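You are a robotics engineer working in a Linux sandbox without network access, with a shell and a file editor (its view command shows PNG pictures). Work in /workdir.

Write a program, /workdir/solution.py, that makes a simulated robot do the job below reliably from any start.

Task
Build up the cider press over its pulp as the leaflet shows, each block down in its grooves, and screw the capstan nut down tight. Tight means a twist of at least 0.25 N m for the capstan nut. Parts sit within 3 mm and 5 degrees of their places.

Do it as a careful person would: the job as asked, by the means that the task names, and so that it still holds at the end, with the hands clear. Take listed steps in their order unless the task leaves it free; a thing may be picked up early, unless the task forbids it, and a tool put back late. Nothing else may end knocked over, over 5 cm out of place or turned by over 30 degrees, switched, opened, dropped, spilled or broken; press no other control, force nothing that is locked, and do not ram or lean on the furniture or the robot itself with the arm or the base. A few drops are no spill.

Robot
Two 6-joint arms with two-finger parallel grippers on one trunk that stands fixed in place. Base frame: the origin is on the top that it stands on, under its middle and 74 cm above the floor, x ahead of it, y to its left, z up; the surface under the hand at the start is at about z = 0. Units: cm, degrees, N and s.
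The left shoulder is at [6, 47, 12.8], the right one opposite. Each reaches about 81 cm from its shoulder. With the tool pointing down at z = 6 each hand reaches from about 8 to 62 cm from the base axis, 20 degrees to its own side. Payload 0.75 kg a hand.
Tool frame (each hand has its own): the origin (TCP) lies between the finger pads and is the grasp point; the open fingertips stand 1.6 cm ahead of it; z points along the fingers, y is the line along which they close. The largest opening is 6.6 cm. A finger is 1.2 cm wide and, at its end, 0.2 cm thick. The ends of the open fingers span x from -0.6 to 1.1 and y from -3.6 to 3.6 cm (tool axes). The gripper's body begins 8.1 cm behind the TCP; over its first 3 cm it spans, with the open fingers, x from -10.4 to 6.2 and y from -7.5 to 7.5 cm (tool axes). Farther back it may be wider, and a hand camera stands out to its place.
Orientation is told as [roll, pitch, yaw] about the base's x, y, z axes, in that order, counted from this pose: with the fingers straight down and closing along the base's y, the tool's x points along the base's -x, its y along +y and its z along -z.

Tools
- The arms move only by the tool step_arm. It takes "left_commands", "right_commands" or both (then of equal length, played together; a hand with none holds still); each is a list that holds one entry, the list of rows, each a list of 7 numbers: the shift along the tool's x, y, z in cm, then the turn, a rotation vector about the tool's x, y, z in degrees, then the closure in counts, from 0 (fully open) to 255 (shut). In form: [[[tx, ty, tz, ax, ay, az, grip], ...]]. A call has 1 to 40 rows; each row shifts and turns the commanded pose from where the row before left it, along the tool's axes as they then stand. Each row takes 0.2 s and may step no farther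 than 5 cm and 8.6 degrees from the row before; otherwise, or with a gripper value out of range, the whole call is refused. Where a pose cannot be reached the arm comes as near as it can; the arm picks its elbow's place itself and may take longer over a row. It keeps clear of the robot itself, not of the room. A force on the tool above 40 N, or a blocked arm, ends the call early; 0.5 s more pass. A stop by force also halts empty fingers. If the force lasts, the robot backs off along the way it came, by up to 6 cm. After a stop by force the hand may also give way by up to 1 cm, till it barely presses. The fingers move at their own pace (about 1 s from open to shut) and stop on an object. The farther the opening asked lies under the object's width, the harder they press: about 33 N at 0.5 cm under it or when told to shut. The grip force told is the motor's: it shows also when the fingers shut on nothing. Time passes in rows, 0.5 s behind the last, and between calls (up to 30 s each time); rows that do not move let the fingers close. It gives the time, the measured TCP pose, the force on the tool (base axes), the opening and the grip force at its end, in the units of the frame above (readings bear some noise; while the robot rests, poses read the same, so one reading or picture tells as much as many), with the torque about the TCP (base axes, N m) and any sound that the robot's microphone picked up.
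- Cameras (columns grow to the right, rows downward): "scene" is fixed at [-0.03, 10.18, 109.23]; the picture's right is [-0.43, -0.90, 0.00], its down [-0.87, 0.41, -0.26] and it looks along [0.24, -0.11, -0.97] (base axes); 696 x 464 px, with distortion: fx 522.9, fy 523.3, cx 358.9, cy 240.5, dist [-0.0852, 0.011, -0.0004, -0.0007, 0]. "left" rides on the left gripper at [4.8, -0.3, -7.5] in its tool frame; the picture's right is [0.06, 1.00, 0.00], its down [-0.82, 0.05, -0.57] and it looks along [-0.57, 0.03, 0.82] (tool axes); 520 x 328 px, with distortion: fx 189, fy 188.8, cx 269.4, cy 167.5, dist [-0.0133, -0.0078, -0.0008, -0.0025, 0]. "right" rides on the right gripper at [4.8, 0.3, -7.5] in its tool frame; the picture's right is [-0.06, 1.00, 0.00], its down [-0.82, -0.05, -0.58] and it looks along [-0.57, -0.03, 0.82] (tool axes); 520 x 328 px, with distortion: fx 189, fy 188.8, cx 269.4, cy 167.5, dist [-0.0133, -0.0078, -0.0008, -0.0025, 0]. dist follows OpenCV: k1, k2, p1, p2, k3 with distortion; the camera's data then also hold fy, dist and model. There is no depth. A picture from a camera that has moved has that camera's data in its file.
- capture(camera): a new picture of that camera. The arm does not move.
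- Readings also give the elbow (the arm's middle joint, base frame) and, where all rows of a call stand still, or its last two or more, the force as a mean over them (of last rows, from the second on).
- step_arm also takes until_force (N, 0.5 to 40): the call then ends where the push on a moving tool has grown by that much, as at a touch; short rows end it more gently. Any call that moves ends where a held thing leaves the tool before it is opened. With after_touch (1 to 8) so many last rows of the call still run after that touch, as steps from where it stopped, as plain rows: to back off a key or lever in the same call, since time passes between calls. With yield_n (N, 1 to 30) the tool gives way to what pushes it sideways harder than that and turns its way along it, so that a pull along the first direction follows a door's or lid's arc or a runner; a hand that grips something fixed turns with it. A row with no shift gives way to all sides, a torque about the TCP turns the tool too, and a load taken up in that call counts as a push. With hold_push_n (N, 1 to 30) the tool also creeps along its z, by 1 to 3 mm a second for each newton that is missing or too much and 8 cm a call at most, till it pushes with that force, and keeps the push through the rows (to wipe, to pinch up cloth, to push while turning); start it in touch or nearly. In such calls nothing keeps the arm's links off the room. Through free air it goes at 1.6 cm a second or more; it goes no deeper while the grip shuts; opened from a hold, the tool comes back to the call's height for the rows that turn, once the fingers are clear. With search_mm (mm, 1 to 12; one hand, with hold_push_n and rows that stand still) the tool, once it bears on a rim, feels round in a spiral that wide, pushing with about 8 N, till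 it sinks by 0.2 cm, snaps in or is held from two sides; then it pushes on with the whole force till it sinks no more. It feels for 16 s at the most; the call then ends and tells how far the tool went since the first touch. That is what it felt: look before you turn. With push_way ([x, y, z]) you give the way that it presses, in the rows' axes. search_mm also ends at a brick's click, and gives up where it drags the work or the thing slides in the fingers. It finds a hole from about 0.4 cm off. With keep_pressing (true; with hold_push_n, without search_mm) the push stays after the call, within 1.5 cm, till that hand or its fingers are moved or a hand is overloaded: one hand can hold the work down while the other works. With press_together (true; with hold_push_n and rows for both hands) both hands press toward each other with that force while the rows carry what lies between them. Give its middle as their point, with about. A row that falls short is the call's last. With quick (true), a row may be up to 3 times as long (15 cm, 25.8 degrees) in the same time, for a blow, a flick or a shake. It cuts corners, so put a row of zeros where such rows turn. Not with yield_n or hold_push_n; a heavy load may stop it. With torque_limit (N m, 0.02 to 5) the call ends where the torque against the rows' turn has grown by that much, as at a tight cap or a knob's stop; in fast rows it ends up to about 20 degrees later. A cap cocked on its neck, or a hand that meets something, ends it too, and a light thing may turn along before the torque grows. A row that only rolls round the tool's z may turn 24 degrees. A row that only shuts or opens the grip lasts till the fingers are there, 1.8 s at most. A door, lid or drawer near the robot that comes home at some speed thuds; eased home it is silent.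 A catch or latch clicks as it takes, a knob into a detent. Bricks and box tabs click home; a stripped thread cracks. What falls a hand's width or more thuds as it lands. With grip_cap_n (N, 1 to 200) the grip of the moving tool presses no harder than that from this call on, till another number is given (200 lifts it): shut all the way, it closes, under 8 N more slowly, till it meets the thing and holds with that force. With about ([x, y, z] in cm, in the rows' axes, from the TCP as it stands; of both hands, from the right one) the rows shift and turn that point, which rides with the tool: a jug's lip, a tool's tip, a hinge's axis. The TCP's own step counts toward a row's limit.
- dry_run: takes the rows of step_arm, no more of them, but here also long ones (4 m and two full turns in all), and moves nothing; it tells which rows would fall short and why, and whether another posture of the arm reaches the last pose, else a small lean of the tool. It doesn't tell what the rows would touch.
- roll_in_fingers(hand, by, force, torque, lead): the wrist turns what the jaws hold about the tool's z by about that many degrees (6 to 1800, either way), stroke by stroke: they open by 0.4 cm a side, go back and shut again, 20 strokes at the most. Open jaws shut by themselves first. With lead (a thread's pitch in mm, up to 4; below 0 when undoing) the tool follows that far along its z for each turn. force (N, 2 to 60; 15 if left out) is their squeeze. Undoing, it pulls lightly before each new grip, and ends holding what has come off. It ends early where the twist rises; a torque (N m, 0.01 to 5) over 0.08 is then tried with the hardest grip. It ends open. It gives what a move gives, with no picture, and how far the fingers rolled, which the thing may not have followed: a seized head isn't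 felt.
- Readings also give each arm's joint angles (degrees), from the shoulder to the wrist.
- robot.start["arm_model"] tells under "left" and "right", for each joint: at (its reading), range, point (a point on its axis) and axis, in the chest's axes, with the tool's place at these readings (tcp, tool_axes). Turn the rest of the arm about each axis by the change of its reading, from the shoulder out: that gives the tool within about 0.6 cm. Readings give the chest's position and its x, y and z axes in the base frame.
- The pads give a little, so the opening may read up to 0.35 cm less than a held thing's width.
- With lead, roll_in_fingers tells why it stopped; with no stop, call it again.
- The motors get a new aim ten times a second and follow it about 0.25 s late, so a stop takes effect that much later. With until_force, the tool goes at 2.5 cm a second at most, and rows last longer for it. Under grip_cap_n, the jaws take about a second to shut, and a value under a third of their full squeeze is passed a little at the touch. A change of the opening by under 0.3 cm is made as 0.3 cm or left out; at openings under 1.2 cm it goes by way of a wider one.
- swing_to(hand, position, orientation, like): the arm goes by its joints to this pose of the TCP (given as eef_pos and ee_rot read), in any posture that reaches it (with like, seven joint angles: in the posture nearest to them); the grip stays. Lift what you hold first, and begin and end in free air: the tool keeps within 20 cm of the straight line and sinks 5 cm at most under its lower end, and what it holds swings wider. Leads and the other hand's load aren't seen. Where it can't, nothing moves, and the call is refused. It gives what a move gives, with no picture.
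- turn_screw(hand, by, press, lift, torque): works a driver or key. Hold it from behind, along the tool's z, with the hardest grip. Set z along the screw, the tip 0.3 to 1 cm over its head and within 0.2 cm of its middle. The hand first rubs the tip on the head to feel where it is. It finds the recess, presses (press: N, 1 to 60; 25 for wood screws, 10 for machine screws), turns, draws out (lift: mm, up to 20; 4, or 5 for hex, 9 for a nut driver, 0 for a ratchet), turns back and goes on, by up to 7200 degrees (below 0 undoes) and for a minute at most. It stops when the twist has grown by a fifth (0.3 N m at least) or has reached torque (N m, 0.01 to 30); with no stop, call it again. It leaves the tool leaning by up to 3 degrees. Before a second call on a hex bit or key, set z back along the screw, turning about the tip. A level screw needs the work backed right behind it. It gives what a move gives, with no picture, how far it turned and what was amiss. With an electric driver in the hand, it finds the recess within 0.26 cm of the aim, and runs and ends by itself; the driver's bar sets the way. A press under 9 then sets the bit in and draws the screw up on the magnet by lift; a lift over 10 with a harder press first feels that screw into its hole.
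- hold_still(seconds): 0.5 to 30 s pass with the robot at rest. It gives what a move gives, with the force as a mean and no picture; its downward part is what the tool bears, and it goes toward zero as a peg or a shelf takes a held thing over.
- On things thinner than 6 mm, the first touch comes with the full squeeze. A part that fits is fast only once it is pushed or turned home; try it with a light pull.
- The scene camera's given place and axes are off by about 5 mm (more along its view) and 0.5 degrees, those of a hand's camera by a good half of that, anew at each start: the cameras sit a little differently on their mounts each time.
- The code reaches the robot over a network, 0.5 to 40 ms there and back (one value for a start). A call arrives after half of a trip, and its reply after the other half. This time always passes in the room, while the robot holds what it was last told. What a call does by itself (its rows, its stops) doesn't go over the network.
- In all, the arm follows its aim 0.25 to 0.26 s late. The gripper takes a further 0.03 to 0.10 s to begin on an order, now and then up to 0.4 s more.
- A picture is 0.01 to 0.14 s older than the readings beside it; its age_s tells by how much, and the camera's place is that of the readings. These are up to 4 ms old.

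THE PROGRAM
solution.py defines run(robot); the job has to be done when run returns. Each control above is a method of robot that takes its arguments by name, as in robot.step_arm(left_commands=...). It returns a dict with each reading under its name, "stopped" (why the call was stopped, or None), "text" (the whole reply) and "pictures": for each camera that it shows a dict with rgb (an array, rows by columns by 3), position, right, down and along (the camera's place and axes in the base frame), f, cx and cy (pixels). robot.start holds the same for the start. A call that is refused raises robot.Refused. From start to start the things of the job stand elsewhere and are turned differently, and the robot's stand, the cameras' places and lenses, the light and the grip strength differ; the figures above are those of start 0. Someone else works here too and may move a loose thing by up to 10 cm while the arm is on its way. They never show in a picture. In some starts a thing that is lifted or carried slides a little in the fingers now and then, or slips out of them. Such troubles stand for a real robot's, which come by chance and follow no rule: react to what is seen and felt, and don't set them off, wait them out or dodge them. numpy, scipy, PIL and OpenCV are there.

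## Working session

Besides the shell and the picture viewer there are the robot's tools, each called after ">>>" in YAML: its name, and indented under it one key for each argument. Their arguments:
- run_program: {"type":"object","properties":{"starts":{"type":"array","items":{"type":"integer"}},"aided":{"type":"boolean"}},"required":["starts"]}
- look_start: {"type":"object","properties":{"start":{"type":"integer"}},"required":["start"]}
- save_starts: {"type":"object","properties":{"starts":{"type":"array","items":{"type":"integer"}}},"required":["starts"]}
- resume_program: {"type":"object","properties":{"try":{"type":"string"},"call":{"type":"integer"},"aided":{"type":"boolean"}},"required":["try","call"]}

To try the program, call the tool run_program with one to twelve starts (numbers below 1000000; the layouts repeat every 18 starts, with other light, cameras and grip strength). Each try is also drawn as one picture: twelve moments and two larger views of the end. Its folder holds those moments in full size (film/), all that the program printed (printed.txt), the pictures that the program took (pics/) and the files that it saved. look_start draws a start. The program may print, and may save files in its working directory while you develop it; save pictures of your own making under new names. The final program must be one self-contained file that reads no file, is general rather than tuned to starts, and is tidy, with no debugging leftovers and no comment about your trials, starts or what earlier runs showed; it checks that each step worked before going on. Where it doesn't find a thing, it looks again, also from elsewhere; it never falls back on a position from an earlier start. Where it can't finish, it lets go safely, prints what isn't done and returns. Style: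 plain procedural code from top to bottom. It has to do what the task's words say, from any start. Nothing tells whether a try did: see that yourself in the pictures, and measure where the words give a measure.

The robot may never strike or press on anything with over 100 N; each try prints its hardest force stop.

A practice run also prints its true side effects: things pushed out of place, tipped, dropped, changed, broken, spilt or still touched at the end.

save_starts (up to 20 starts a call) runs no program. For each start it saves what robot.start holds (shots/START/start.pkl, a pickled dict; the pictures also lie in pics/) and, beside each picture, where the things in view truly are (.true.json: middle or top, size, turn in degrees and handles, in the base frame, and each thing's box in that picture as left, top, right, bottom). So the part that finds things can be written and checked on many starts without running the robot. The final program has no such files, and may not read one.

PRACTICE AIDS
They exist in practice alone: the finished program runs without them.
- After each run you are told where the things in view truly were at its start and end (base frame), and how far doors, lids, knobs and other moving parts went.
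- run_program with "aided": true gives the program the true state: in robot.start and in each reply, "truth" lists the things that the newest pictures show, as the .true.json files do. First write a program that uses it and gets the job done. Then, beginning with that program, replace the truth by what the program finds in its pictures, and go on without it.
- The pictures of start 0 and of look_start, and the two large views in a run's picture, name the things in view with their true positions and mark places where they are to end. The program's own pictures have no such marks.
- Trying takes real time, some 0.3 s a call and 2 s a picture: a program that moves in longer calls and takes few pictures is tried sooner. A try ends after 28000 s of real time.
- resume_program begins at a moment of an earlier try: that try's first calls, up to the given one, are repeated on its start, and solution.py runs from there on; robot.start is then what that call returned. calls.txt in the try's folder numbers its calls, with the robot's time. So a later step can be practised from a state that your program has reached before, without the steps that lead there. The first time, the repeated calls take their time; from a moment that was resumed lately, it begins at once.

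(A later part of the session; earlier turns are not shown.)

```bash
cd /workdir/dev; cat geo.py kin.py parts.py
```

```text
import cv2
import numpy as np
from scipy.optimize import least_squares
from scipy.sparse.csgraph import dijkstra
from scipy.spatial import ConvexHull
from scipy.spatial.transform import Rotation

# ---------------------------------------------------------------- poses (4 x 4, cm and degrees)

UP = np.array([0.0, 0.0, 1.0])
STILL = np.eye(4)


def first(pair):
    return pair[0]


def unit(v):
    return v / (np.linalg.norm(v, axis=-1, keepdims=True) + 1e-12)


def pose(at=(0, 0, 0), turn=(0, 0, 0)):
    """The pose at a point, turned by a rotation vector in degrees."""
    T = np.eye(4)
    T[:3, :3] = cv2.Rodrigues(np.radians(np.asarray(turn, float)))[0]
    T[:3, 3] = at
    return T


def shift(x=0.0, y=0.0, z=0.0):
    return pose((x, y, z))


def spin(x=0.0, y=0.0, z=0.0):
    return pose(turn=(x, y, z))


def inv(T):
    out = np.eye(4)
    out[:3, :3] = T[:3, :3].T
    out[:3, 3] = -T[:3, :3].T @ T[:3, 3]
    return out


def apply(T, points):
    return np.asarray(points) @ T[:3, :3].T + T[:3, 3]


def six(T):
    """A pose as its shift and its rotation vector."""
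    return np.r_[T[:3, 3], Rotation.from_matrix(T[:3, :3]).as_rotvec(degrees=True)]


def gap(A, B):
    """Distance and angle between two poses."""
    d = six(inv(A) @ B)
    return np.linalg.norm(d[:3]), np.linalg.norm(d[3:])


def angle(a, b):
    return np.degrees(np.arccos(np.clip(unit(np.asarray(a, float)) @ unit(np.asarray(b, float)), -1, 1)))


def wrap(a, period=360.0):
    return (a + period / 2) % period - period / 2


def heading(v):
    return np.degrees(np.arctan2(v[1], v[0]))


# ---------------------------------------------------------------- shapes, as unions of convex solids


def box(x0, x1, y0, y1, z0, z1):
    return np.array([[x, y, z] for x in (x0, x1) for y in (y0, y1) for z in (z0, z1)], float)


def prism(outline, z0, z1):
    return np.array([[x, y, z] for x, y in outline for z in (z0, z1)], float)


def arc(radius, start=0.0, end=360.0, step=15.0):
    a = np.radians(np.linspace(start, end, int(np.ceil(abs(end - start) / step)) + 1))
    return radius * np.c_[np.cos(a), np.sin(a)]


def disc(radius, z0, z1, x=0.0, step=15.0):
    return prism(arc(radius, step=step)[:-1] + (x, 0), z0, z1)


def depth_in(shape, points):
    """How far points lie outside a shape; below 0 inside."""
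    d = points @ shape['planes'][:, :3].T + shape['planes'][:, 3]
    return np.maximum.reduceat(d, shape['starts'], axis=1).min(axis=1)


def make_shape(solids, bore=None, spacing=0.2, unseen=0):
    """Planes and edge samples of a union of convex solids.

    bore is (radius, heights of its rims) of a hole along z; the last `unseen` solids give no edges.
    """
    planes, starts, samples = [], [], []
    for k, corners in enumerate(solids):
        hull = ConvexHull(corners)
        starts.append(len(planes))
        planes += list(np.unique(hull.equations.round(6) + 0.0, axis=0))
        if k >= len(solids) - unseen:
            continue
        for i, near in enumerate(hull.neighbors):
            for corner, j in enumerate(near):
                n1, n2 = hull.equations[i, :3], hull.equations[j, :3]
                if j > i and n1 @ n2 < 0.99999:
                    a, b = corners[np.delete(hull.simplices[i], corner)]
                    count = max(1, round(np.linalg.norm(b - a) / spacing))
                    samples += [np.r_[a + (b - a) * (s + 0.5) / count, unit(b - a), n1, n2] for s in range(count)]
    corners = np.vstack(solids)
    shape = {'planes': np.array(planes), 'starts': np.array(starts), 'solids': solids, 'corners': corners,
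             'low': corners.min(axis=0), 'high': corners.max(axis=0)}
    shape['middle'] = (shape['low'] + shape['high']) / 2
    if not samples:
        return shape
    inside = np.random.default_rng(0).uniform(shape['low'], shape['high'], (600, 3))
    shape['core'] = inside[(depth_in(shape, inside) < -0.2) & (np.hypot(*inside[:, :2].T) > bool(bore))][:40]
    samples = np.array(samples)
    across = np.cross(samples[:, 3:6], samples[:, 6:9])
    filled = sum(depth_in(shape, samples[:, :3] + 0.06 * (np.cos(a) * samples[:, 6:9] + np.sin(a) * across)) < 0
                 for a in np.radians(np.arange(22.5, 360, 45)))
    smooth = np.sum(samples[:, 6:9] * samples[:, 9:12], axis=1) > 0.9
    samples = samples[np.where(smooth, filled < 6, (filled != 4) & (filled < 8))]
    if bore:
        samples = samples[np.hypot(samples[:, 0], samples[:, 1]) > bore[0]]
        ring = np.array([[x, y, z, -y / bore[0], x / bore[0], 0, 0, 0, 1, 1, 0, 0]
                         for x, y in arc(bore[0], step=12)[:-1] for z in bore[1]])
        samples = np.vstack([samples, ring[depth_in(shape, ring[:, :3]) < 0.01]])
    shape.update(points=samples[:, :3], along=samples[:, 3:6], face1=samples[:, 6:9], face2=samples[:, 9:12])
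    shape['smooth'] = np.sum(shape['face1'] * shape['face2'], axis=1) > 0.9
    return shape


def hidden_by(shape, eye, points, margin=-0.02):
    """Which points the shape, grown by the margin, hides from the eye (all in the shape's frame)."""
    planes = shape['planes']
    at_eye = planes[:, :3] @ eye + planes[:, 3] - margin
    rate = (points - eye) @ planes[:, :3].T
    rate[np.abs(rate) < 1e-9] = 1e-9
    t = -at_eye / rate
    enter = np.maximum.reduceat(np.where(rate < 0, t, 0.0), shape['starts'], axis=1)
    leave = np.minimum.reduceat(np.where(rate > 0, t, 1.0), shape['starts'], axis=1)
    return (np.maximum(enter, 0) < np.minimum(leave, 1)).any(axis=1)


# ---------------------------------------------------------------- pictures

PAD = 60                    # pixels round the edge maps


def make_view(picture):
    """A picture with its lens and the camera's pose as it is read."""
    T = np.eye(4)
    T[:3, :3] = Rotation.from_matrix(np.c_[picture['right'], picture['down'], picture['along']]).as_matrix()
    T[:3, 3] = picture['position']
    rgb = np.asarray(picture['rgb'], np.float32)
    tone = cv2.GaussianBlur(np.sqrt(rgb + 12.0) * 16.0, (0, 0), 0.6)
    return {'rgb': rgb, 'tone': tone, 'read': T, 'pose': T, 'dist': np.asarray(picture.get('dist', np.zeros(5)), float),
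            'f': np.array([picture['f'], picture.get('fy', picture['f'])]),
            'c': np.array([picture['cx'], picture['cy']])}


def project(view, points):
    """Pixels of points in the camera's frame."""
    z = np.maximum(points[..., 2], 0.5)
    x, y = np.clip(points[..., 0] / z, -2, 2), np.clip(points[..., 1] / z, -2, 2)
    k1, k2, p1, p2, k3 = view['dist']
    r2 = np.minimum(x * x + y * y, 3.3)
    bend = 1 + r2 * (k1 + r2 * (k2 + r2 * k3))
    u = x * bend + 2 * p1 * x * y + p2 * (r2 + 2 * x * x)
    v = y * bend + p1 * (r2 + 2 * y * y) + 2 * p2 * x * y
    return np.stack([u, v], axis=-1) * view['f'] + view['c']


def in_picture(view, pixels, border=2):
    h, w = view['rgb'].shape[:2]
    return (pixels >= border).all(axis=-1) & (pixels[..., 0] < w - 1 - border) & (pixels[..., 1] < h - 1 - border)


def read_at(image, pixels):
    flat = pixels.reshape(-1, pixels.shape[-2], 2).astype(np.float32)
    values = cv2.remap(image, flat, None, cv2.INTER_LINEAR, borderMode=cv2.BORDER_REPLICATE)
    return values.reshape(pixels.shape[:-1] + image.shape[2:])


def seen_edges(view, shape, T, screens=()):
    """The edge samples of a shape at T (camera's frame) that show: points, pixels and normals in the picture.

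    screens lists (shape, pose, margin) of what may stand in front.
    """
    eye = inv(T)[:3, 3]
    sight = eye - shape['points']
    front1, front2 = np.sum(shape['face1'] * sight, axis=1) > 0, np.sum(shape['face2'] * sight, axis=1) > 0
    keep = np.where(shape['smooth'], front1 != front2, front1 | front2)
    points, along = shape['points'][keep], shape['along'][keep]
    placed = apply(T, points)
    keep = in_picture(view, project(view, placed)) & (placed[:, 2] > 1)
    points, along = points[keep], along[keep]
    keep = ~hidden_by(shape, eye, points)
    for other, S, margin in screens:
        keep &= ~hidden_by(other, inv(S)[:3, 3], apply(inv(S) @ T, points), margin)
    points, along = points[keep], along[keep]
    pixels = project(view, apply(T, points))
    tangent = unit(project(view, apply(T, points + 0.02 * along)) - pixels)
    return points, pixels, np.c_[-tangent[:, 1], tangent[:, 0]]


def edge_profiles(view, pixels, normals, span):
    """The strength of the picture's edges along each normal, every half pixel."""
    steps = np.arange(-span - 1, span + 1.01, 0.5)
    line = pixels[:, None] + steps[None, :, None] * normals[:, None]
    side = np.c_[normals[:, 1], -normals[:, 0]][:, None]
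    tone = sum(read_at(view['tone'], line + s * side) for s in (-1.5, 0, 1.5)) / 3
    step = tone[:, 2:] - tone[:, :-2]
    grey = step.mean(axis=2, keepdims=True)
    return steps[1:-1], np.sqrt(grey[..., 0] ** 2 + 4 * np.mean((step - grey) ** 2, axis=2))


def edge_peaks(view, pixels, normals, span, count=4):
    """The places of the strongest edges along each normal and how far to trust them."""
    steps, strength = edge_profiles(view, pixels, normals, span)
    left, mid, right = strength[:, :-2], strength[:, 1:-1], strength[:, 2:]
    peak = np.where((mid > left) & (mid >= right), mid, 0)
    place = steps[1:-1] + 0.25 * np.clip((left - right) / np.minimum(left - 2 * mid + right, -1e-6), -1, 1)
    order = np.argsort(-peak, axis=1)[:, :count]
    peak = np.take_along_axis(peak, order, axis=1)
    return np.take_along_axis(place, order, axis=1), peak ** 2 / (peak ** 2 + 36)


def fit(view, shape, T, stiff, screens=(), spans=(8, 5, 3, 2), prior=None):
    """Moves a shape (pose T in the camera's frame) onto the picture's edges, held to the prior by a stiffness.

    Gives the pose, the share of its edges that was found, their number and the information matrix.
    """
    prior = T if prior is None else prior
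    found, info = np.zeros(1), np.zeros((6, 6))
    for span in spans:
        points, pixels, normals = seen_edges(view, shape, T, screens)
        if len(points) < 12:
            return T, 0.0, 0, np.zeros((6, 6))
        places, trust = edge_peaks(view, pixels, normals, span)
        for width in span * np.array([0.6, 0.45, 0.35, 0.3]):
            placed = apply(T, points)
            off = places - np.sum((project(view, placed) - pixels) * normals, axis=1)[:, None]
            weight = trust * np.exp(-0.5 * (off / width) ** 2)
            found = weight.max(axis=1)
            error = np.sum(weight * off, axis=1) / (weight.sum(axis=1) + 1e-9)
            pull = normals * view['f'] / placed[:, 2:]
            pull = np.c_[pull, -np.sum(pull * placed[:, :2], axis=1) / placed[:, 2]] @ T[:3, :3]
            J = np.c_[pull, np.radians(np.cross(points, pull))]
            weighted = J.T * found / (8 * width ** 2)
            info = weighted @ J
            move = np.linalg.solve(info + stiff, weighted @ error - stiff @ six(inv(prior) @ T))
            T = T @ pose(move[:3], move[3:])
    return T, float(found.mean()), len(found), info


def edge_maps(view):
    """For eight directions of the normal, how much each pixel looks like an edge."""
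    if 'maps' not in view:
        dx, dy = (cv2.Sobel(view['tone'], cv2.CV_32F, *order, scale=1 / 8) for order in ((1, 0), (0, 1)))
        strength = []
        for a in np.radians(np.arange(0, 180, 22.5)):
            step = dx * np.float32(np.cos(a)) + dy * np.float32(np.sin(a))
            grey = step.mean(axis=2)
            strength.append(np.sqrt(grey ** 2 + 4 * np.mean((step - grey[..., None]) ** 2, axis=2)))
        clean = [np.maximum(strength[k] - 1.5 * strength[k - 4], 0) ** 2 for k in range(8)]
        view['maps'] = np.array([cv2.copyMakeBorder(cv2.GaussianBlur(m / (m + 16), (0, 0), 1.0), *[PAD] * 4,
                                                    cv2.BORDER_CONSTANT, value=0.1) for m in clean])
    return view['maps']


def maps_for(maps, normals):
    return [maps[k] for k in np.round(np.arctan2(normals[:, 1], normals[:, 0]) * 8 / np.pi).astype(int) % 8]


def slide(maps, corners, rows, columns):
    """The mean of windows cut from padded maps, each map with its own corner."""
    corners = np.round(corners[:, :2]).astype(int) + PAD
    return sum(m[y:y + rows, x:x + columns] for m, (x, y) in zip(maps, corners)) / len(corners)


def locate(view, shape, T, stiff, screens, reach, moves=(STILL,)):
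    """Like fit, but first slides the shape over the picture by up to reach cm, after each of some moves."""
    depth = np.linalg.norm(apply(T, shape['middle']))
    reach = int(min(PAD, reach * view['f'][0] / max(depth, 8)))
    starts = []
    for guess in (T @ move for move in moves):
        points, pixels, normals = (a[::len(a) // 250 + 1] for a in seen_edges(view, shape, guess, screens))
        if len(points) >= 12:
            score = slide(maps_for(edge_maps(view), normals), pixels - reach, 2 * reach + 1, 2 * reach + 1)
            tops = np.argwhere(score == cv2.dilate(score, np.ones((7, 7))))
            away = np.median(apply(guess, points)[:, 2]) / view['f'][0]
            starts += [(score[y, x], shift((x - reach) * away, (y - reach) * away) @ guess) for y, x in tops]
    starts = [T] + [start for _, start in sorted(starts, key=lambda start: -start[0])[:3]]
    fits = [fit(view, shape, start, stiff, screens, prior=T) for start in starts]
    moves = [six(inv(T) @ found[0]) for found in fits]
    return fits[np.argmax([found[1] - 0.002 * move @ stiff @ move for found, move in zip(fits, moves)])]


def carried_over(T):
    """Turns a small move of a frame into the move that it gives the pose T in it, in T's own axes."""
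    A = np.kron(np.eye(2), T[:3, :3].T)
    A[:3, 3:] = T[:3, :3].T @ np.radians(np.cross(np.eye(3), T[:3, 3])).T
    return A


def stiffness(slack, T=STILL):
    """The information on a pose T in a frame that may be off by so much along and about the frame's axes."""
    A = carried_over(T)
    return np.linalg.inv(A @ np.diag(np.square(slack)) @ A.T)


def reconcile(poses, slacks, sightings):
    """The poses of cameras and things that agree best with all sightings (camera, thing, pose, information)."""
    best = list(poses)
    for _ in range(3):
        H = np.diag(1 / np.concatenate(slacks) ** 2)
        pull = H @ np.concatenate([six(inv(now) @ T) for now, T in zip(best, poses)])
        for camera, thing, T, info in sightings:
            now = inv(best[camera]) @ best[thing]
            J = np.zeros((6, len(pull)))
            J[:, 6 * thing:6 * thing + 6], J[:, 6 * camera:6 * camera + 6] = np.eye(6), -carried_over(now)
            H, pull = H + J.T @ info @ J, pull + J.T @ info @ six(inv(now) @ T)
        best = [T @ pose(move[:3], move[3:]) for T, move in zip(best, np.linalg.solve(H, pull).reshape(-1, 6))]
    return best
from geo import *

# ---------------------------------------------------------------- the arms' kinematics

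HANDS = ('left', 'right')
TOOL_DOWN = np.diag([-1.0, 1.0, -1.0, 1.0])


def read_tool(reply, hand):
    T = np.eye(4)
    T[:3, :3] = Rotation.from_euler('xyz', reply[hand + '_ee_rot'], degrees=True).as_matrix()
    T = T @ TOOL_DOWN
    T[:3, 3] = reply[hand + '_eef_pos']
    return T


def read_links(start, hand):
    """The shoulder's place and the lengths of upper arm, forearm and hand."""
    model = start['arm_model'][hand]
    shoulder, elbow, wrist = (np.array(model['point'][i]) for i in (1, 3, 5))
    chest = np.array(start['chest position']) + shoulder @ np.array(start['chest axes'])
    return {'shoulder': chest, 'upper': np.linalg.norm(elbow - shoulder), 'fore': np.linalg.norm(wrist - elbow),
            'hand': np.linalg.norm(model['tcp'] - wrist)}


def forearm_frame(arm, q):
    """At the wrist, with z along the forearm and y along the elbow's axis."""
    turned = pose(arm['shoulder'], (0, 0, q[0]))
    return turned @ spin(y=q[1]) @ shift(z=arm['upper']) @ spin(y=q[2]) @ shift(z=arm['fore'])


def tool_at(arm, q):
    return forearm_frame(arm, q) @ spin(z=q[3]) @ spin(y=q[4]) @ spin(z=q[5]) @ shift(z=arm['hand'])


def joints_for(arm, T):
    """Waist, shoulder, elbow, forearm roll, wrist bend and tool roll for a tool pose, the elbow up."""
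    d = T[:3, 3] - arm['hand'] * T[:3, 2] - arm['shoulder']
    a, b, span = arm['upper'], arm['fore'], np.linalg.norm(d)
    bend = np.arccos(np.clip((span ** 2 - a * a - b * b) / (2 * a * b), -1, 1))
    rise = np.arctan2(np.hypot(d[0], d[1]), d[2]) - np.arctan2(b * np.sin(bend), a + b * np.cos(bend))
    q = np.r_[heading(d), np.degrees([rise, bend]), 0, 0, 0]
    R = forearm_frame(arm, q)[:3, :3].T @ T[:3, :3]
    q[3:] = np.degrees([np.arctan2(R[1, 2], R[0, 2]), np.arccos(np.clip(R[2, 2], -1, 1)), np.arctan2(R[2, 1], -R[2, 0])])
    return q


def rows_between(poses, grip):
    steps = [six(inv(A) @ B) for A, B in zip(poses, poses[1:])]
    return [[*map(float, step), int(grip)] for step in steps]


def straight(A, B, pace=3.0, turn=7.0):
    """Poses from A (left out) to B along a straight line."""
    d = six(inv(A) @ B)
    count = int(max(1, np.ceil(np.linalg.norm(d[:3]) / pace), np.ceil(np.linalg.norm(d[3:]) / turn)))
    return [A @ pose(d[:3] * k / count, d[3:] * k / count) for k in range(1, count + 1)]
from geo import *

# ---------------------------------------------------------------- the parts of the kit (cm)

BOARD_TOP = 1.1
STAND = 1.0                 # the height of the stands under the bar and the collar
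RIM = 13.7                  # the staves' tops over the board; the press's frame lies there, on the spindle
PULP, SPINDLE_TOP, SPINDLE = -1.2, 7.9, 0.68
PLATE_FLOOR, PLATE_TOP, KNOB_X, KNOB_TOP = 1.3, 1.8, 5.6, 3.5
GROOVE = 3.3                # from the spindle to the middle of a block
NOTCH_FLOOR = 2.0
SHEET = shift(z=0.2) @ spin(y=-62) @ shift(x=14.85)     # the middle of the leaflet, seen from the middle of its foot


def plate_strip(x0, y0, y1, radius=7.05):
    """The outline of a half plate beyond x0, between y0 and y1."""
    y0, y1 = np.clip([y0, y1], -np.sqrt(radius ** 2 - x0 ** 2), np.sqrt(radius ** 2 - x0 ** 2))
    return np.vstack([arc(radius, *np.degrees(np.arcsin([y0 / radius, y1 / radius])), 4), [[x0, y0], [x0, y1]]])


def notched_block(half, teeth):
    return [box(-half, half, -1, 1, 0, NOTCH_FLOOR)] + [box(a, b, -1, 1, NOTCH_FLOOR, 2.6) for a, b in teeth]


SHAPES = {
    'half plate': make_shape([prism(plate_strip(0.25, -8, 8), 0, PLATE_FLOOR), disc(0.7, PLATE_TOP, KNOB_TOP, KNOB_X)]
                             + [prism(plate_strip(*strip), PLATE_FLOOR, PLATE_TOP)
                                for strip in ((0.25, -8, -4.4), (0.95, -2.2, 2.2), (0.25, 4.4, 8))],
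                             bore=(0.92, [PLATE_FLOOR]), spacing=0.25),
    'long block': make_shape(notched_block(5.2, [(-5.2, -4.4), (-2.2, 2.2), (4.4, 5.2)])),
    'dark block': make_shape(notched_block(4.8, [(-4.8, -1.5), (1.5, 4.8)])),
    'thrust bar': make_shape([box(-4.6, 4.6, -1.4, 1.4, 0, 1.2)], bore=(0.77, [0, 1.2])),
    'collar': make_shape([disc(1.6, 0, 0.6, step=7.5)], bore=(0.72, [0, 0.6])),
    'nut': make_shape([disc(1.55, 0, 2.4), box(-2.9, 2.9, -0.47, 0.47, 0.65, 2.39),
                       box(-0.47, 0.47, -2.9, 2.9, 0.65, 2.39)], bore=(0.75, [0, 2.4]), spacing=0.15),
    'press': make_shape([apply(spin(z=15 * k), box(7.28, 8.02, -0.84, 0.84, -8, 0)) for k in range(24)]
                        + [np.vstack([disc(SPINDLE, PULP, SPINDLE_TOP - 0.3), disc(0.45, PULP, SPINDLE_TOP)]),
                           box(-0.15, 0.15, 5.87, 7.28, PULP, 0), box(-0.15, 0.15, -7.28, -5.87, PULP, 0),
                           disc(8.22, -2.42, -1.2, step=6), disc(9.8, -11, -9.9, step=6), disc(7.33, -8, PULP, step=7.5)],
                        spacing=0.3, unseen=1),
    'board': make_shape([box(-15, 15, -40, 40, -BOARD_TOP, 0)], spacing=0.7),
    'leaflet': make_shape([apply(SHEET, solid) for solid in (box(-14.85, 14.85, -21, 21, -0.6, 0), box(-14, -5.1, -20.2, 0, 0, 0.1),
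                                                             box(3.8, 12.7, -20.2, 20.2, 0, 0.1), disc(3.05, 0, 0.1) - (9.7, 10.1, 0))], spacing=0.6),
}
PRESS_HULL = make_shape([disc(8.3, -11, 0), disc(10, -RIM, -9.8), box(-12.5, -9, -1.5, 1.5, -RIM, -9.8),
                         disc(SPINDLE, 0, SPINDLE_TOP, step=30)], unseen=4)
LEAFLET = make_shape([np.vstack([box(-0.4, 19.3, -21, 21, 0, 0.1), box(13.5, 19.3, -21, 21, 26.4, 26.5)])], unseen=1)
MAST = make_shape([disc(5.5, 0, 5, step=45), np.vstack([disc(3, 5, 6, step=45), disc(3, 59, 60, -16, 45)])], unseen=2)
TRUNK = make_shape([disc(4, 0, 70, step=45)], unseen=1)     # the room that the arms are kept out of
ARM_BASE = make_shape([disc(10.5, 0, 2.5, step=45), disc(6.5, 2.5, 10, step=45)], unseen=2)
COUNT = {'half plate': 2, 'long block': 2, 'dark block': 2, 'thrust bar': 1, 'collar': 1, 'nut': 1}
LEVEL = {'half plate': -1.12}
LEVEL['long block'] = LEVEL['half plate'] + PLATE_FLOOR
LEVEL['dark block'] = LEVEL['long block'] + NOTCH_FLOOR
LEVEL['thrust bar'] = LEVEL['dark block'] + NOTCH_FLOOR
LEVEL['collar'] = LEVEL['thrust bar'] + 1.2
LEVEL['nut'] = LEVEL['collar'] + 0.6
```

```bash
cd /workdir/dev; cat see.py
```

```text
from parts import *

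# ---------------------------------------------------------------- finding things in a picture

# a part's lightness, warmth and greenness beside the board's, and how much they vary
HUES = {'half plate': ((0.05, 0.62, 0.01), (0.35, 0.16, 0.05)), 'long block': ((-0.35, 0.9, 0.0), (0.4, 0.18, 0.05)),
        'dark block': ((-1.25, 0.85, -0.09), (0.65, 0.25, 0.06)), 'thrust bar': ((-0.85, 1.35, -0.6), (0.6, 0.4, 0.22)),
        'collar': ((-0.7, 1.3, 0.24), (0.55, 0.4, 0.1)), 'nut': ((-1.55, 0.05, -0.06), (0.65, 0.2, 0.07)),
        'leaflet': ((0.45, 0.13, -0.04), (0.25, 0.12, 0.06))}
BLOCKS = ('long block', 'dark block')
SYMMETRY = {'half plate': 360, 'collar': 1, 'nut': 90}
FOUND = 0.28                # the least score of a part that counts as found


def hues(view):
    """Each pixel's lightness, warmth and greenness, on a log scale."""
    if 'hues' not in view:
        r, g, b = np.log(cv2.GaussianBlur(view['rgb'], (0, 0), 0.8) + 8).transpose(2, 0, 1)
        view['hues'] = np.dstack([(r + g + b) / 3, r - b, g - (r + b) / 2])
    return view['hues']


def likeness(values, kind, tint):
    usual, spread = HUES[kind]
    return np.float32(1 / (1 + np.sum(((values - tint - usual) / spread) ** 2, axis=-1) / 6) ** 2)


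def in_sight(view, points, screens=()):
    """The pixels of points in the base frame, and which of them are in the picture and behind no screen."""
    seen = apply(inv(view['pose']), points)
    pixels = project(view, seen)
    clear = in_picture(view, pixels) & (seen[..., 2] > 3)
    for shape, S, margin in screens:
        clear[clear] = ~hidden_by(shape, inv(S)[:3, 3], apply(inv(S), seen[clear]), margin)
    return pixels, clear


def board_tint(view, board, otherwise=None):
    """The board's hue in a picture, by which the light and the camera's colour cast are told."""
    pixels, clear = in_sight(view, apply(board, [(x, y, 0) for x in range(-13, 14) for y in range(-38, 39) if np.hypot(x, y) > 11]))
    values = read_at(hues(view), pixels[None])[0]
    values = values[clear & (values[:, 0] > 4.1) & (values[:, 1] < 0.35)]
    return np.median(values, axis=0) if len(values) > 100 else otherwise


def find_panel(view, alike, frame, half, xs, ys, turns):
    """The pose on the table at which a rectangle, in a frame that rides with it, stands out most in a map."""
    ring = np.array([(a, b) for a in np.linspace(-1, 1, 9) for b in np.linspace(-1, 1, 9) if 1 in (abs(a), abs(b))])
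    marks = apply(frame, np.c_[np.vstack([ring * (np.array(half) - 1.3), ring * (np.array(half) + 1.3)]), np.zeros(64)])
    places, choices = np.array([(x, y, 0) for x in xs for y in ys]), []
    for turn in turns:
        pixels, clear = in_sight(view, apply(spin(z=turn), marks) + places[:, None])
        score = np.where(clear, read_at(alike, pixels), 0.5) @ np.repeat([1, -1], 32)
        choices.append((score.max(), pose(places[score.argmax()], (0, 0, turn))))
    return max(choices, key=first)[1]


def find_stand(view):
    """The poses of the board, the press and the leaflet in the scene's picture, or None where one does not show."""
    light, warm = hues(view)[..., 0], hues(view)[..., 1]
    board = find_panel(view, (1 - warm) * (light > 4), shift(z=BOARD_TOP), (15, 40), np.arange(18, 56, 1.5),
                       np.arange(-30, 30, 1.5), range(-45, 46, 3)) @ shift(z=BOARD_TOP)
    flat = locate(view, SHAPES['board'], inv(view['pose']) @ board, stiffness([1.5, 1.5, 0.7, 0.5, 0.5, 2]), [], 2.5)
    tub = locate(view, SHAPES['press'], flat[0] @ shift(z=RIM), stiffness([3, 3, 0.2, 0.5, 0.5, 0.3]), [], 8)
    sightings = [(0, 1, flat[0], flat[3]), (0, 2, tub[0], tub[3]), (1, 2, shift(z=RIM), stiffness([3, 3] + [0.01] * 4))]
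    standing = (9, 9, 0.01, 0.01, 0.01, 9)
    view['pose'], board, press = reconcile([view['pose'], board, board @ shift(z=RIM)], [[0.6] * 6, standing, standing], sightings)
    tint = board_tint(view, board)
    if tint is None or min(flat[1], tub[1]) < 0.4:
        return None
    leaflet = find_panel(view, likeness(hues(view), 'leaflet', tint), SHEET, (14.9, 21), range(35, 75), range(-40, 40), range(-32, 33, 4))
    sheet = locate(view, SHAPES['leaflet'], inv(view['pose']) @ leaflet, stiffness([1, 1, 0.1, 0.2, 0.2, 2]), [], 1.5)
    return (board, press, view['pose'] @ sheet[0]) if sheet[1] > 0.25 else None


def ground_at(board, points, margin=0.0):
    return BOARD_TOP * (np.abs(apply(inv(board), points)[..., :2]) + margin < (15, 40)).all(axis=-1)


def lying(kind, roll):
    """A part rolled about its length, with its middle over the origin and its foot on the ground."""
    R = spin(x=roll) @ shift(*-SHAPES[kind]['middle'])
    return shift(z=-apply(R, SHAPES[kind]['corners'])[:, 2].min()) @ R


def from_above(view, centre, half, height, cell, screens):
    """A picture redrawn on a level plane: the plane's points, their hues and edge maps, and which of them show."""
    xs, ys = (c + np.arange(-h, h, cell) for c, h in zip(centre, half))
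    points = np.dstack([*np.meshgrid(xs, ys), np.full((len(ys), len(xs)), height)])
    pixels = in_sight(view, points)[0]
    clear = cv2.resize(np.float32(in_sight(view, points[1::4, 1::4], screens)[1]), (len(xs), len(ys))) > 0.6
    maps = edge_maps({'tone': read_at(view['tone'], pixels)})
    maps[:, PAD:-PAD, PAD:-PAD][:, ~clear] = 0.15
    return {'points': points, 'cell': cell, 'hues': read_at(hues(view), pixels), 'maps': maps, 'clear': clear}


def top_of(kind, roll):
    """The height of the main face that a lying part turns upward."""
    return PLATE_TOP if kind == 'half plate' else apply(lying(kind, roll), SHAPES[kind]['corners'])[:, 2].max()


def match_top(plane, kind, roll, tint):
    """For each point of a plane: how well the outline and hue of a part's top match there, and at which heading."""
    shape, size = SHAPES[kind], plane['clear'].shape
    alike = np.pad(np.where(plane['clear'], likeness(plane['hues'], kind, tint), np.float32(0.25)), PAD)
    T, best, turns = lying(kind, roll), np.zeros(size), np.zeros(size)
    level = (np.abs(apply(T, shape['points'])[:, 2] - top_of(kind, roll) + 0.2) < 0.45) & (np.abs(shape['along'] @ T[2, :3]) < 0.1)
    outline = np.random.default_rng(0).permutation(np.flatnonzero(level))[:80]
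    for turn in np.arange(0, 360 if roll else SYMMETRY.get(kind, 180), 6):
        T = spin(z=turn) @ lying(kind, roll)
        maps = maps_for(plane['maps'], np.cross(shape['along'][outline] @ T[:3, :3].T, UP))
        score = slide(maps, apply(T, shape['points'][outline]) / plane['cell'], *size)
        score *= np.sqrt(slide([alike] * 40, apply(T, shape['core']) / plane['cell'], *size))
        turns[score > best], best = turn, np.maximum(score, best)
    return best, turns


def support(view, shape, T, screens):
    """How a picture bears out a shape's edges, each stretch of the picture counted once.

    Gives the evidence for the shape, and the share of its edges that shows on its weakest side and slant.
    """
    _, pixels, normals = seen_edges(view, shape, T, screens)
    if len(pixels) < 30:
        return -np.inf, 0.0
    places, trust = edge_peaks(view, pixels, normals, 2)
    found, ways = (trust * np.exp(-0.5 * (places / 0.8) ** 2)).max(axis=1), arc(1, step=22.5).T
    weight = 1 / np.sum(np.exp(-np.sum((pixels[:, None] - pixels) ** 2, axis=2) / 8) * (normals @ normals.T) ** 2, axis=1)
    groups = (pixels - pixels.mean(axis=0)) @ ways > 0, (normals @ ways) ** 2
    return weight @ (found - 0.35), np.sqrt(np.prod([((weight * found) @ group / (weight @ group)).min() for group in groups]))


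def rolled_over(kind, T):
    """A part's pose, and its pose the other way up unless that makes no difference."""
    centre = shift(*SHAPES[kind]['middle'])
    return [T] + [T @ centre @ spin(x=180) @ inv(centre)] * (kind not in ('thrust bar', 'collar'))


def examine(view, kind, guesses, tint, screens):
    """The loose part that best explains the picture near one of the guesses, level or tilted, with a score."""
    shape, choices = SHAPES[kind], []
    most = np.minimum(np.degrees(2 / (shape['high'] - shape['low'])[1::-1]), 20)
    for T in (T for guess in guesses for T in rolled_over(kind, guess)):
        local = inv(pose(apply(T, shape['middle']), (0, 0, heading(T[:3, 0])))) @ T
        tilts = [STILL] + [inv(local) @ spin(*most * way) @ local for way in arc(1, step=90 if kind != 'nut' else 45)[:-1]]
        found = locate(view, shape, inv(view['pose']) @ T, stiffness((0.8, 0.8, 0.5, *0.6 * most, 5), local), screens, 0.8, tilts)
        odds, share = support(view, shape, found[0], screens)
        choices.append((odds - 1.5 * (T[2, 2] < -0.5), view['pose'] @ found[0], share))
    _, T, share = max(choices, key=first)
    pixels, clear = in_sight(view, apply(T, shape['core']), screens)
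    alike = np.where(clear, likeness(read_at(hues(view), pixels[None])[0], kind, tint), 0.1)
    return {'kind': kind, 'pose': T, 'placed': False, 'score': share * np.sqrt(alike.mean())}


def find_parts(view, kinds, board, centre, half, tint, screens):
    """The loose parts of some kinds that a picture may show on a patch of the table."""
    eye, found = view['pose'][:3, 3], []
    cell = np.clip(1.5 * np.linalg.norm(eye - (*centre, 2)) / view['f'][0], 0.16, 0.25)
    planes = [from_above(view, centre, half, height, cell, screens) for height in (2.3, 3.4)]
    around = np.ones((int(6 / cell) | 1,) * 2)
    for kind in kinds:
        matches = []
        for roll in (0, 90)[:1 + (kind in BLOCKS)]:
            top = top_of(kind, roll)
            grounds = ground_at(board, planes[0]['points']) + 0.6 * (top < 1.5)
            high = grounds + top > 2.85
            (score, turns), (score2, turns2) = (match_top(plane, kind, roll, tint) for plane in planes)
            points = np.where(high[..., None], planes[1]['points'], planes[0]['points'])
            feet = eye + (points - eye) * ((grounds + top - eye[2]) / (points[..., 2] - eye[2]))[..., None] - top * UP
            matches.append((np.where(high, score2, score), np.where(high, turns2, turns), feet, roll))
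        best = np.max([match[0] for match in matches], axis=0)
        tops = np.argwhere((best == cv2.dilate(best, around)) & (best > 0.2) & planes[0]['clear'])
        for y, x in sorted(tops, key=lambda top: -best[tuple(top)])[:2 * COUNT[kind] + 1]:
            near = np.linalg.norm(planes[0]['points'] - planes[0]['points'][y, x], axis=2) < 3
            spots = [np.unravel_index(np.argmax(score * near), near.shape) for score, *_ in matches]
            guesses = [pose(feet[at], (0, 0, turns[at])) @ lying(kind, roll) for at, (_, turns, feet, roll) in zip(spots, matches)]
            found.append(examine(view, kind, guesses, tint, screens))
    return found
```

```bash
cd /workdir/dev; cat plan.py
```

```text
from kin import *
from see import *

# ---------------------------------------------------------------- room for the arm

PINCH = shift(0.35, 0, 1.0)     # the middle of the pads, in the tool's frame
FINGER = np.vstack([box(-0.2, 0.95, 0, 0.3, 1.55, 1.6), box(-2.9, 2.9, 0.4, 2.9, -7, -5)])
PALM = [box(-2.4, 2.4, -7.6, 7.6, -10.5, -6.7), box(2.4, 6.3, -2.5, 2.5, -11, -6.8),
        box(-12.7, -2.4, -2.5, 2.5, -13.7, -8.2), box(-3.5, 3.5, -3.5, 3.5, -23, -10.5)]
FOREARM = make_shape([box(-4, 4, -4, 4, -33, 3)], unseen=1)
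MEETING_SPACE = (17, -24, 9), (42, 24, 24)      # where both hands reach
JOINT_LOW = np.array([-170, -85, 20, -115, 14, -170])
JOINT_HIGH = np.array([170, 76, 158, 115, 122, 170])


def skin(solids, spacing):
    """Points all over the surface of convex solids."""
    points = []
    for corners in solids:
        points += list(corners)
        for a, b, c in corners[ConvexHull(corners).simplices]:
            n = int(np.ceil(np.linalg.norm([b - a, c - a, c - b], axis=1).max() / spacing))
            points += [a + (b - a) * i / n + (c - a) * j / n for i in range(n + 1) for j in range(n + 1 - i)]
    points = np.array(points)
    return points[np.unique(np.round(points / spacing), axis=0, return_index=True)[1]]


FINGER_SKIN = np.vstack([FINGER, skin([FINGER], 0.7)])
PALM_SKIN = np.vstack(PALM + [skin(PALM, 1.5)])


def finger_pair(points, opening):
    return [(points + (0, opening / 2, 0)) * (1, side, 1) for side in (1, -1)]


def gripper_shape(opening, palm=True):
    solids = finger_pair(FINGER, opening) + PALM * palm
    return make_shape(solids, unseen=len(solids))


def gripper_skin(opening):
    """Points on the gripper, and the room that each should have beyond the fingertips' room."""
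    points = np.vstack(finger_pair(FINGER_SKIN, opening) + [PALM_SKIN])
    return points, np.clip(0.1 * (1.6 - points[:, 2]), 0, 0.9)


def room(points, spare, obstacles, most=2.5):
    """How far the points, each with room to spare, stay from the table and the obstacles (shape, pose)."""
    least = min(most, (points[:, 2] - spare).min())
    for shape, T in obstacles:
        local = (points - T[:3, 3]) @ T[:3, :3]
        near = np.maximum(shape['low'] - local, local - shape['high']).max(axis=1) - spare < least
        if near.any():
            least = min(least, (depth_in(shape, local[near]) - spare[near]).min())
    return least


def true_tool(arm, q):
    """Where the tool truly is at these readings: the joints are off by their offsets, the tool by a drift too."""
    T = tool_at(arm, q + arm['offsets'])
    return shift(*T[:3, 3]) @ arm['drift'] @ shift(*-T[:3, 3]) @ T


def joints(arm, X):
    """The readings at which the tool truly is at X."""
    at = X[:3, 3] - arm['drift'][:3, 3]
    return joints_for(arm, shift(*at) @ inv(arm['drift']) @ shift(*-at) @ X) - arm['offsets']


def leeway(q):
    """Degrees to the nearest end of a joint's range."""
    return np.minimum(q - JOINT_LOW, JOINT_HIGH - q).min()


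def arm_room(arm, q, body, obstacles):
    """The room of the forearm and of the points that ride with the tool."""
    forearm = apply(forearm_frame(arm, q + arm['offsets']), np.outer(np.linspace(-30, 0, 9), UP))
    points = np.vstack([apply(true_tool(arm, q), body[0]), forearm])
    return room(points, np.r_[body[1], np.full(9, 4.5)], obstacles)


def arm_solids(arm, q, opening):
    return [(gripper_shape(opening), true_tool(arm, q)), (FOREARM, forearm_frame(arm, q + arm['offsets']))]


def joint_line(arm, corners, pace=3.0, turn=7.0):
    """Joint angles along straight lines through the corners (the first left out), a row apart."""
    path = []
    for a, b in zip(corners, corners[1:]):
        marks = [tool_at(arm, a + (b - a) * s) for s in np.linspace(0, 1, 5)]
        most = max(max(np.array(gap(A, B)) / (pace, turn)) for A, B in zip(marks, marks[1:]))
        count = max(1, int(np.ceil(4 * most)))
        path += [a + (b - a) * k / count for k in range(1, count + 1)]
    return path


def find_way(arm, start, goal, body, obstacles, rng):
    """The corners of a short way through free air between two postures, or None.

    Postures are drawn at random round the straight way, and the shortest chain of them is tried link by link.
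    """
    ends = [(tool_at(arm, q), min(arm_room(arm, q, body, obstacles), 1.0) - 0.15) for q in (start, goal)]

    def free(q):
        wanted = min(2.0, *(least + 0.15 * gap(tool_at(arm, q), end)[0] for end, least in ends))
        return arm_room(arm, q, body, obstacles) >= wanted
    for count in (0, 80, 200, 400):
        bulges = rng.normal([0, -14, 0, 0, 0, 0], [14, 10, 14, 10, 14, 14], (count, 6)) * rng.uniform(0.1, 1.4, (count, 1))
        drawn = start + (goal - start) * rng.uniform(-0.3, 1.3, (count, 1)).clip(0, 1) + bulges
        nodes = np.array([start, goal] + [q for q in drawn if leeway(q) > 0 and free(q)])
        lengths, tried = np.linalg.norm((nodes[:, None] - nodes) * [1, 1, 0.8, 0.3, 0.5, 0.2], axis=2) + 3, set()
        for _ in range(1 + 2 * count):
            onward, way = dijkstra(lengths, indices=1, return_predecessors=True)[1], [0]
            while onward[way[-1]] >= 0:
                way.append(onward[way[-1]])
            for a, b in sorted(set(zip(way, way[1:])) - tried):
                tried.add((a, b))
                if not all(map(free, rng.permutation(joint_line(arm, nodes[[a, b]], 1.5, 7.0)))):
                    lengths[a, b] = lengths[b, a] = 0
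                    break
            else:
                if way[-1] == 1:
                    return list(nodes[way])
                break
    return None


# ---------------------------------------------------------------- grasps


def grasp_sites(kind):
    """Frames on a part between two faces that the pads can take: (frame with y across them, width, cost)."""
    if kind == 'half plate':
        return [(pose((KNOB_X, 0, 2.85), (0, 0, a)), 1.4, 0.0) for a in range(0, 360, 15)]
    if kind == 'collar':
        return [(pose((0, 0, z), (0, 0, a)), 3.2, 3 * (z - 0.2)) for a in range(0, 360, 30) for z in (0.2, 0.62)]
    if kind == 'nut':
        return [(pose((0, 0, z), (0, 0, a)), 5.8, z - 1.6) for a in range(0, 360, 90) for z in (1.6, 2.0)]
    if kind == 'thrust bar':
        sites = [(shift(x, 0, z), 2.8, z - 0.6) for x in (-0.8, 0, 0.8) for z in (0.6, 1.05)]
    else:
        sites = [(shift(x, 0, z), 2.0, 0.5 * (z - 1.4)) for x in (-3.3, -2.2, -1.1, 0, 1.1, 2.2, 3.3) for z in (1.4, 1.8)]
        for x in (-4.7, -1.3, 0, 1.3, 4.7) if kind == 'long block' else (-3.8, -2.4, 2.4, 3.8):
            sites.append((shift(x, 0, 2.25), 2.0, 1.0))
            sites += [(pose((x, y, 1.3), (90, 0, 0)), 2.6, 2 * abs(y)) for y in (-0.8, -0.3, 0, 0.3, 0.8)]
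    return [(F @ spin(z=a), width, cost + 0.04 * F[0, 3] ** 2) for F, width, cost in sites for a in (0, 180)]


def grasps(kind, T, graze, skews):
    """The ways to take a part that lies at T: the tool's pose in the part's frame, before and after the fingers shut.

    The fingers may graze the part's neighbours by so much, and may come askew and roll the part as they shut.
    """
    for F, width, cost in grasp_sites(kind):
        for lean, skew in ((lean, skew) for lean in np.arange(-180, 180, 7.5) for skew in skews):
            G, held = (F @ spin(x=a) @ spin(y=lean) @ TOOL_DOWN @ inv(PINCH) for a in (skew, 0))
            upward = (T @ G)[2, :3]
            if upward[2] < -0.6 and abs(upward[1]) < 0.55 and apply(inv(G), SHAPES[kind]['corners'])[:, 2].min() > -5.8:
                for opening, extra in {min(6.6, width + 1.3): 1.5, min(6.6, width + 2.6): 0.0}.items():
                    yield {'site': F, 'tool': G, 'held': held, 'width': width, 'opening': opening, 'graze': graze,
                           'cost': cost + extra + 0.1 * abs(skew) + 3 * (1 + upward[2])}


def backed_off(X, by):
    """A tool pose drawn back, half along the fingers and half upward, but never sideways against a finger."""
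    return X @ shift(*by * unit(X[2, :3] * (1, 0, 1) - UP))


def poses_cost(arm, poses, opening, obstacles, graze=0.0):
    """How tight some tool poses are for the joints and for the gripper; infinite where one is out of the question."""
    postures = []
    for X in poses:
        postures.append(joints(arm, X))
        if leeway(postures[-1]) < 0 or np.abs(postures[-1] - postures[0]).max() > 70:
            return np.inf
    body, least = gripper_skin(opening), 1.2
    for q in postures[::-1]:
        least = min(least, arm_room(arm, q, body, obstacles) + graze)
        if least < 0.12:
            return np.inf
    return 0.5 / least + 3 * max(0, 1 - min(map(leeway, postures)) / 18) ** 2


def taking_cost(arm, T, grasp, obstacles):
    X = T @ grasp['tool']
    return poses_cost(arm, [backed_off(X, 7), backed_off(X, 2.5), X], grasp['opening'], obstacles, grasp['graze'])


def best_goal(arm, G, width, goals, obstacles):
    """The cost and the easiest of some goals for a part in whose frame the tool is at G.

    A goal lists poses of the part, from the one over its place down to its place.
    """
    best = (np.inf, None)
    for goal in goals:
        X = goal[-1] @ G
        if X[2, 2] < -0.55 and best[0] > 0.45:
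            cost = poses_cost(arm, [P @ G for P in goal[:-1]] + [backed_off(X, 3), X], min(6.6, width + 1.3), obstacles)
            best = (cost, goal) if cost < best[0] else best
    return best


def best_move(arms, T, choices, goals, obstacles):
    """The best hand and grasp to bring a part from T to one of the goals, or None."""
    best, least = None, np.inf
    for grasp in sorted(choices, key=lambda grasp: grasp['cost']):
        for arm in arms:
            cost = grasp['cost'] + 0.15 * max(0, -T[1, 3] * np.sign(arm['shoulder'][1]))
            if cost + 1.0 < least and any((goal[-1] @ grasp['held'])[2, 2] < -0.55 for goal in goals):
                cost += taking_cost(arm, T, grasp, obstacles)
                if cost + 0.55 < least:
                    cost += best_goal(arm, grasp['held'], grasp['width'], goals, obstacles)[0]
                    if cost < least:
                        best, least = (arm, grasp), cost
    return best


def meeting_pose(arms, tools, obstacles, rng):
    """An easy pose for a part in whose frame two hands are at the tools' poses, found by trying at random, or None."""
    body, best, most = gripper_skin(6.6), None, -np.inf
    for attempt in range(700):
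        if attempt < 250:
            M = shift(*rng.uniform(*MEETING_SPACE))
            ways = np.array([unit((M[:3, 3] - arm['shoulder']) * (1, 1, 0)) - 0.7 * UP for arm in arms])
            U, _, V = np.linalg.svd(ways.T @ [G[:3, 2] for G in tools] + rng.normal(0, 0.35, (3, 3)))
            M[:3, :3] = U * (1, 1, np.linalg.det(U @ V)) @ V
        else:
            M = best @ pose(*rng.normal(0, [[3], [12]], (2, 3)) * rng.uniform())
            M[:3, 3] = np.clip(M[:3, 3], *MEETING_SPACE)
        ease = room(M[None, :3, 3], np.array([6.0]), obstacles)
        for arm, X in ((arm, backed_off(M @ G, by)) for by in (0, 7) for arm, G in zip(arms, tools)):
            if ease - 0.02 * M[2, 3] > most:
                q = joints(arm, X)
                ease = min(ease, leeway(q) / 8)
                ease = min(ease, arm_room(arm, q, body, obstacles)) if ease - 0.02 * M[2, 3] > most else ease
        if ease - 0.02 * M[2, 3] > most:
            best, most = M, ease - 0.02 * M[2, 3]
    return best if most > 0.6 else None


def best_meeting(arms, kind, G, width, goals, obstacles, rng):
    """How the second hand can take a part from the first, whose tool is at G, to bring it to one of the goals.

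    Gives its grasp and the part's pose at their meeting, or None.
    """
    giver, choices, able = gripper_shape(width + 1), [], []
    for grasp in grasps(kind, goals[0][-1], 0.0, [0]):
        points, spare = gripper_skin(grasp['opening'])
        least = (depth_in(giver, apply(inv(G) @ grasp['tool'], points)) - 2 * spare).min()
        if least > 0.7:
            choices.append((grasp['cost'] + 3 / min(least, 2.5) + rng.uniform(0, 0.2), grasp))
    for cost, grasp in sorted(choices, key=first):
        if cost + 0.55 < min(map(first, able), default=np.inf):
            able.append((cost + best_goal(arms[1], grasp['held'], grasp['width'], goals, obstacles)[0], grasp))
    for cost, grasp in sorted(able, key=first)[:3]:
        M = meeting_pose(arms, [G, grasp['tool']], obstacles, rng) if cost < np.inf else None
        if M is not None:
            return grasp, M
    return None


def best_passing(arms, thing, choices, goals, obstacles, rng):
    """A hand and a grasp, well out toward one end, from which the other hand can take a part on, or None."""
    T, tried = thing['pose'], 0
    for grasp in sorted(choices, key=lambda grasp: grasp['cost'] - 0.5 * min(8, abs(apply(grasp['held'], -8 * UP)[0]))):
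        for pair in sorted((arms, arms[::-1]), key=lambda pair: -pair[0]['shoulder'][1] * T[1, 3]):
            if tried < 6 and taking_cost(pair[0], T, grasp, obstacles) < 2.5 + 2 * grasp['graze']:
                if best_meeting(pair, thing['kind'], grasp['held'], grasp['width'], goals, obstacles, rng):
                    return pair[0], grasp
                tried += 1
    return None
```

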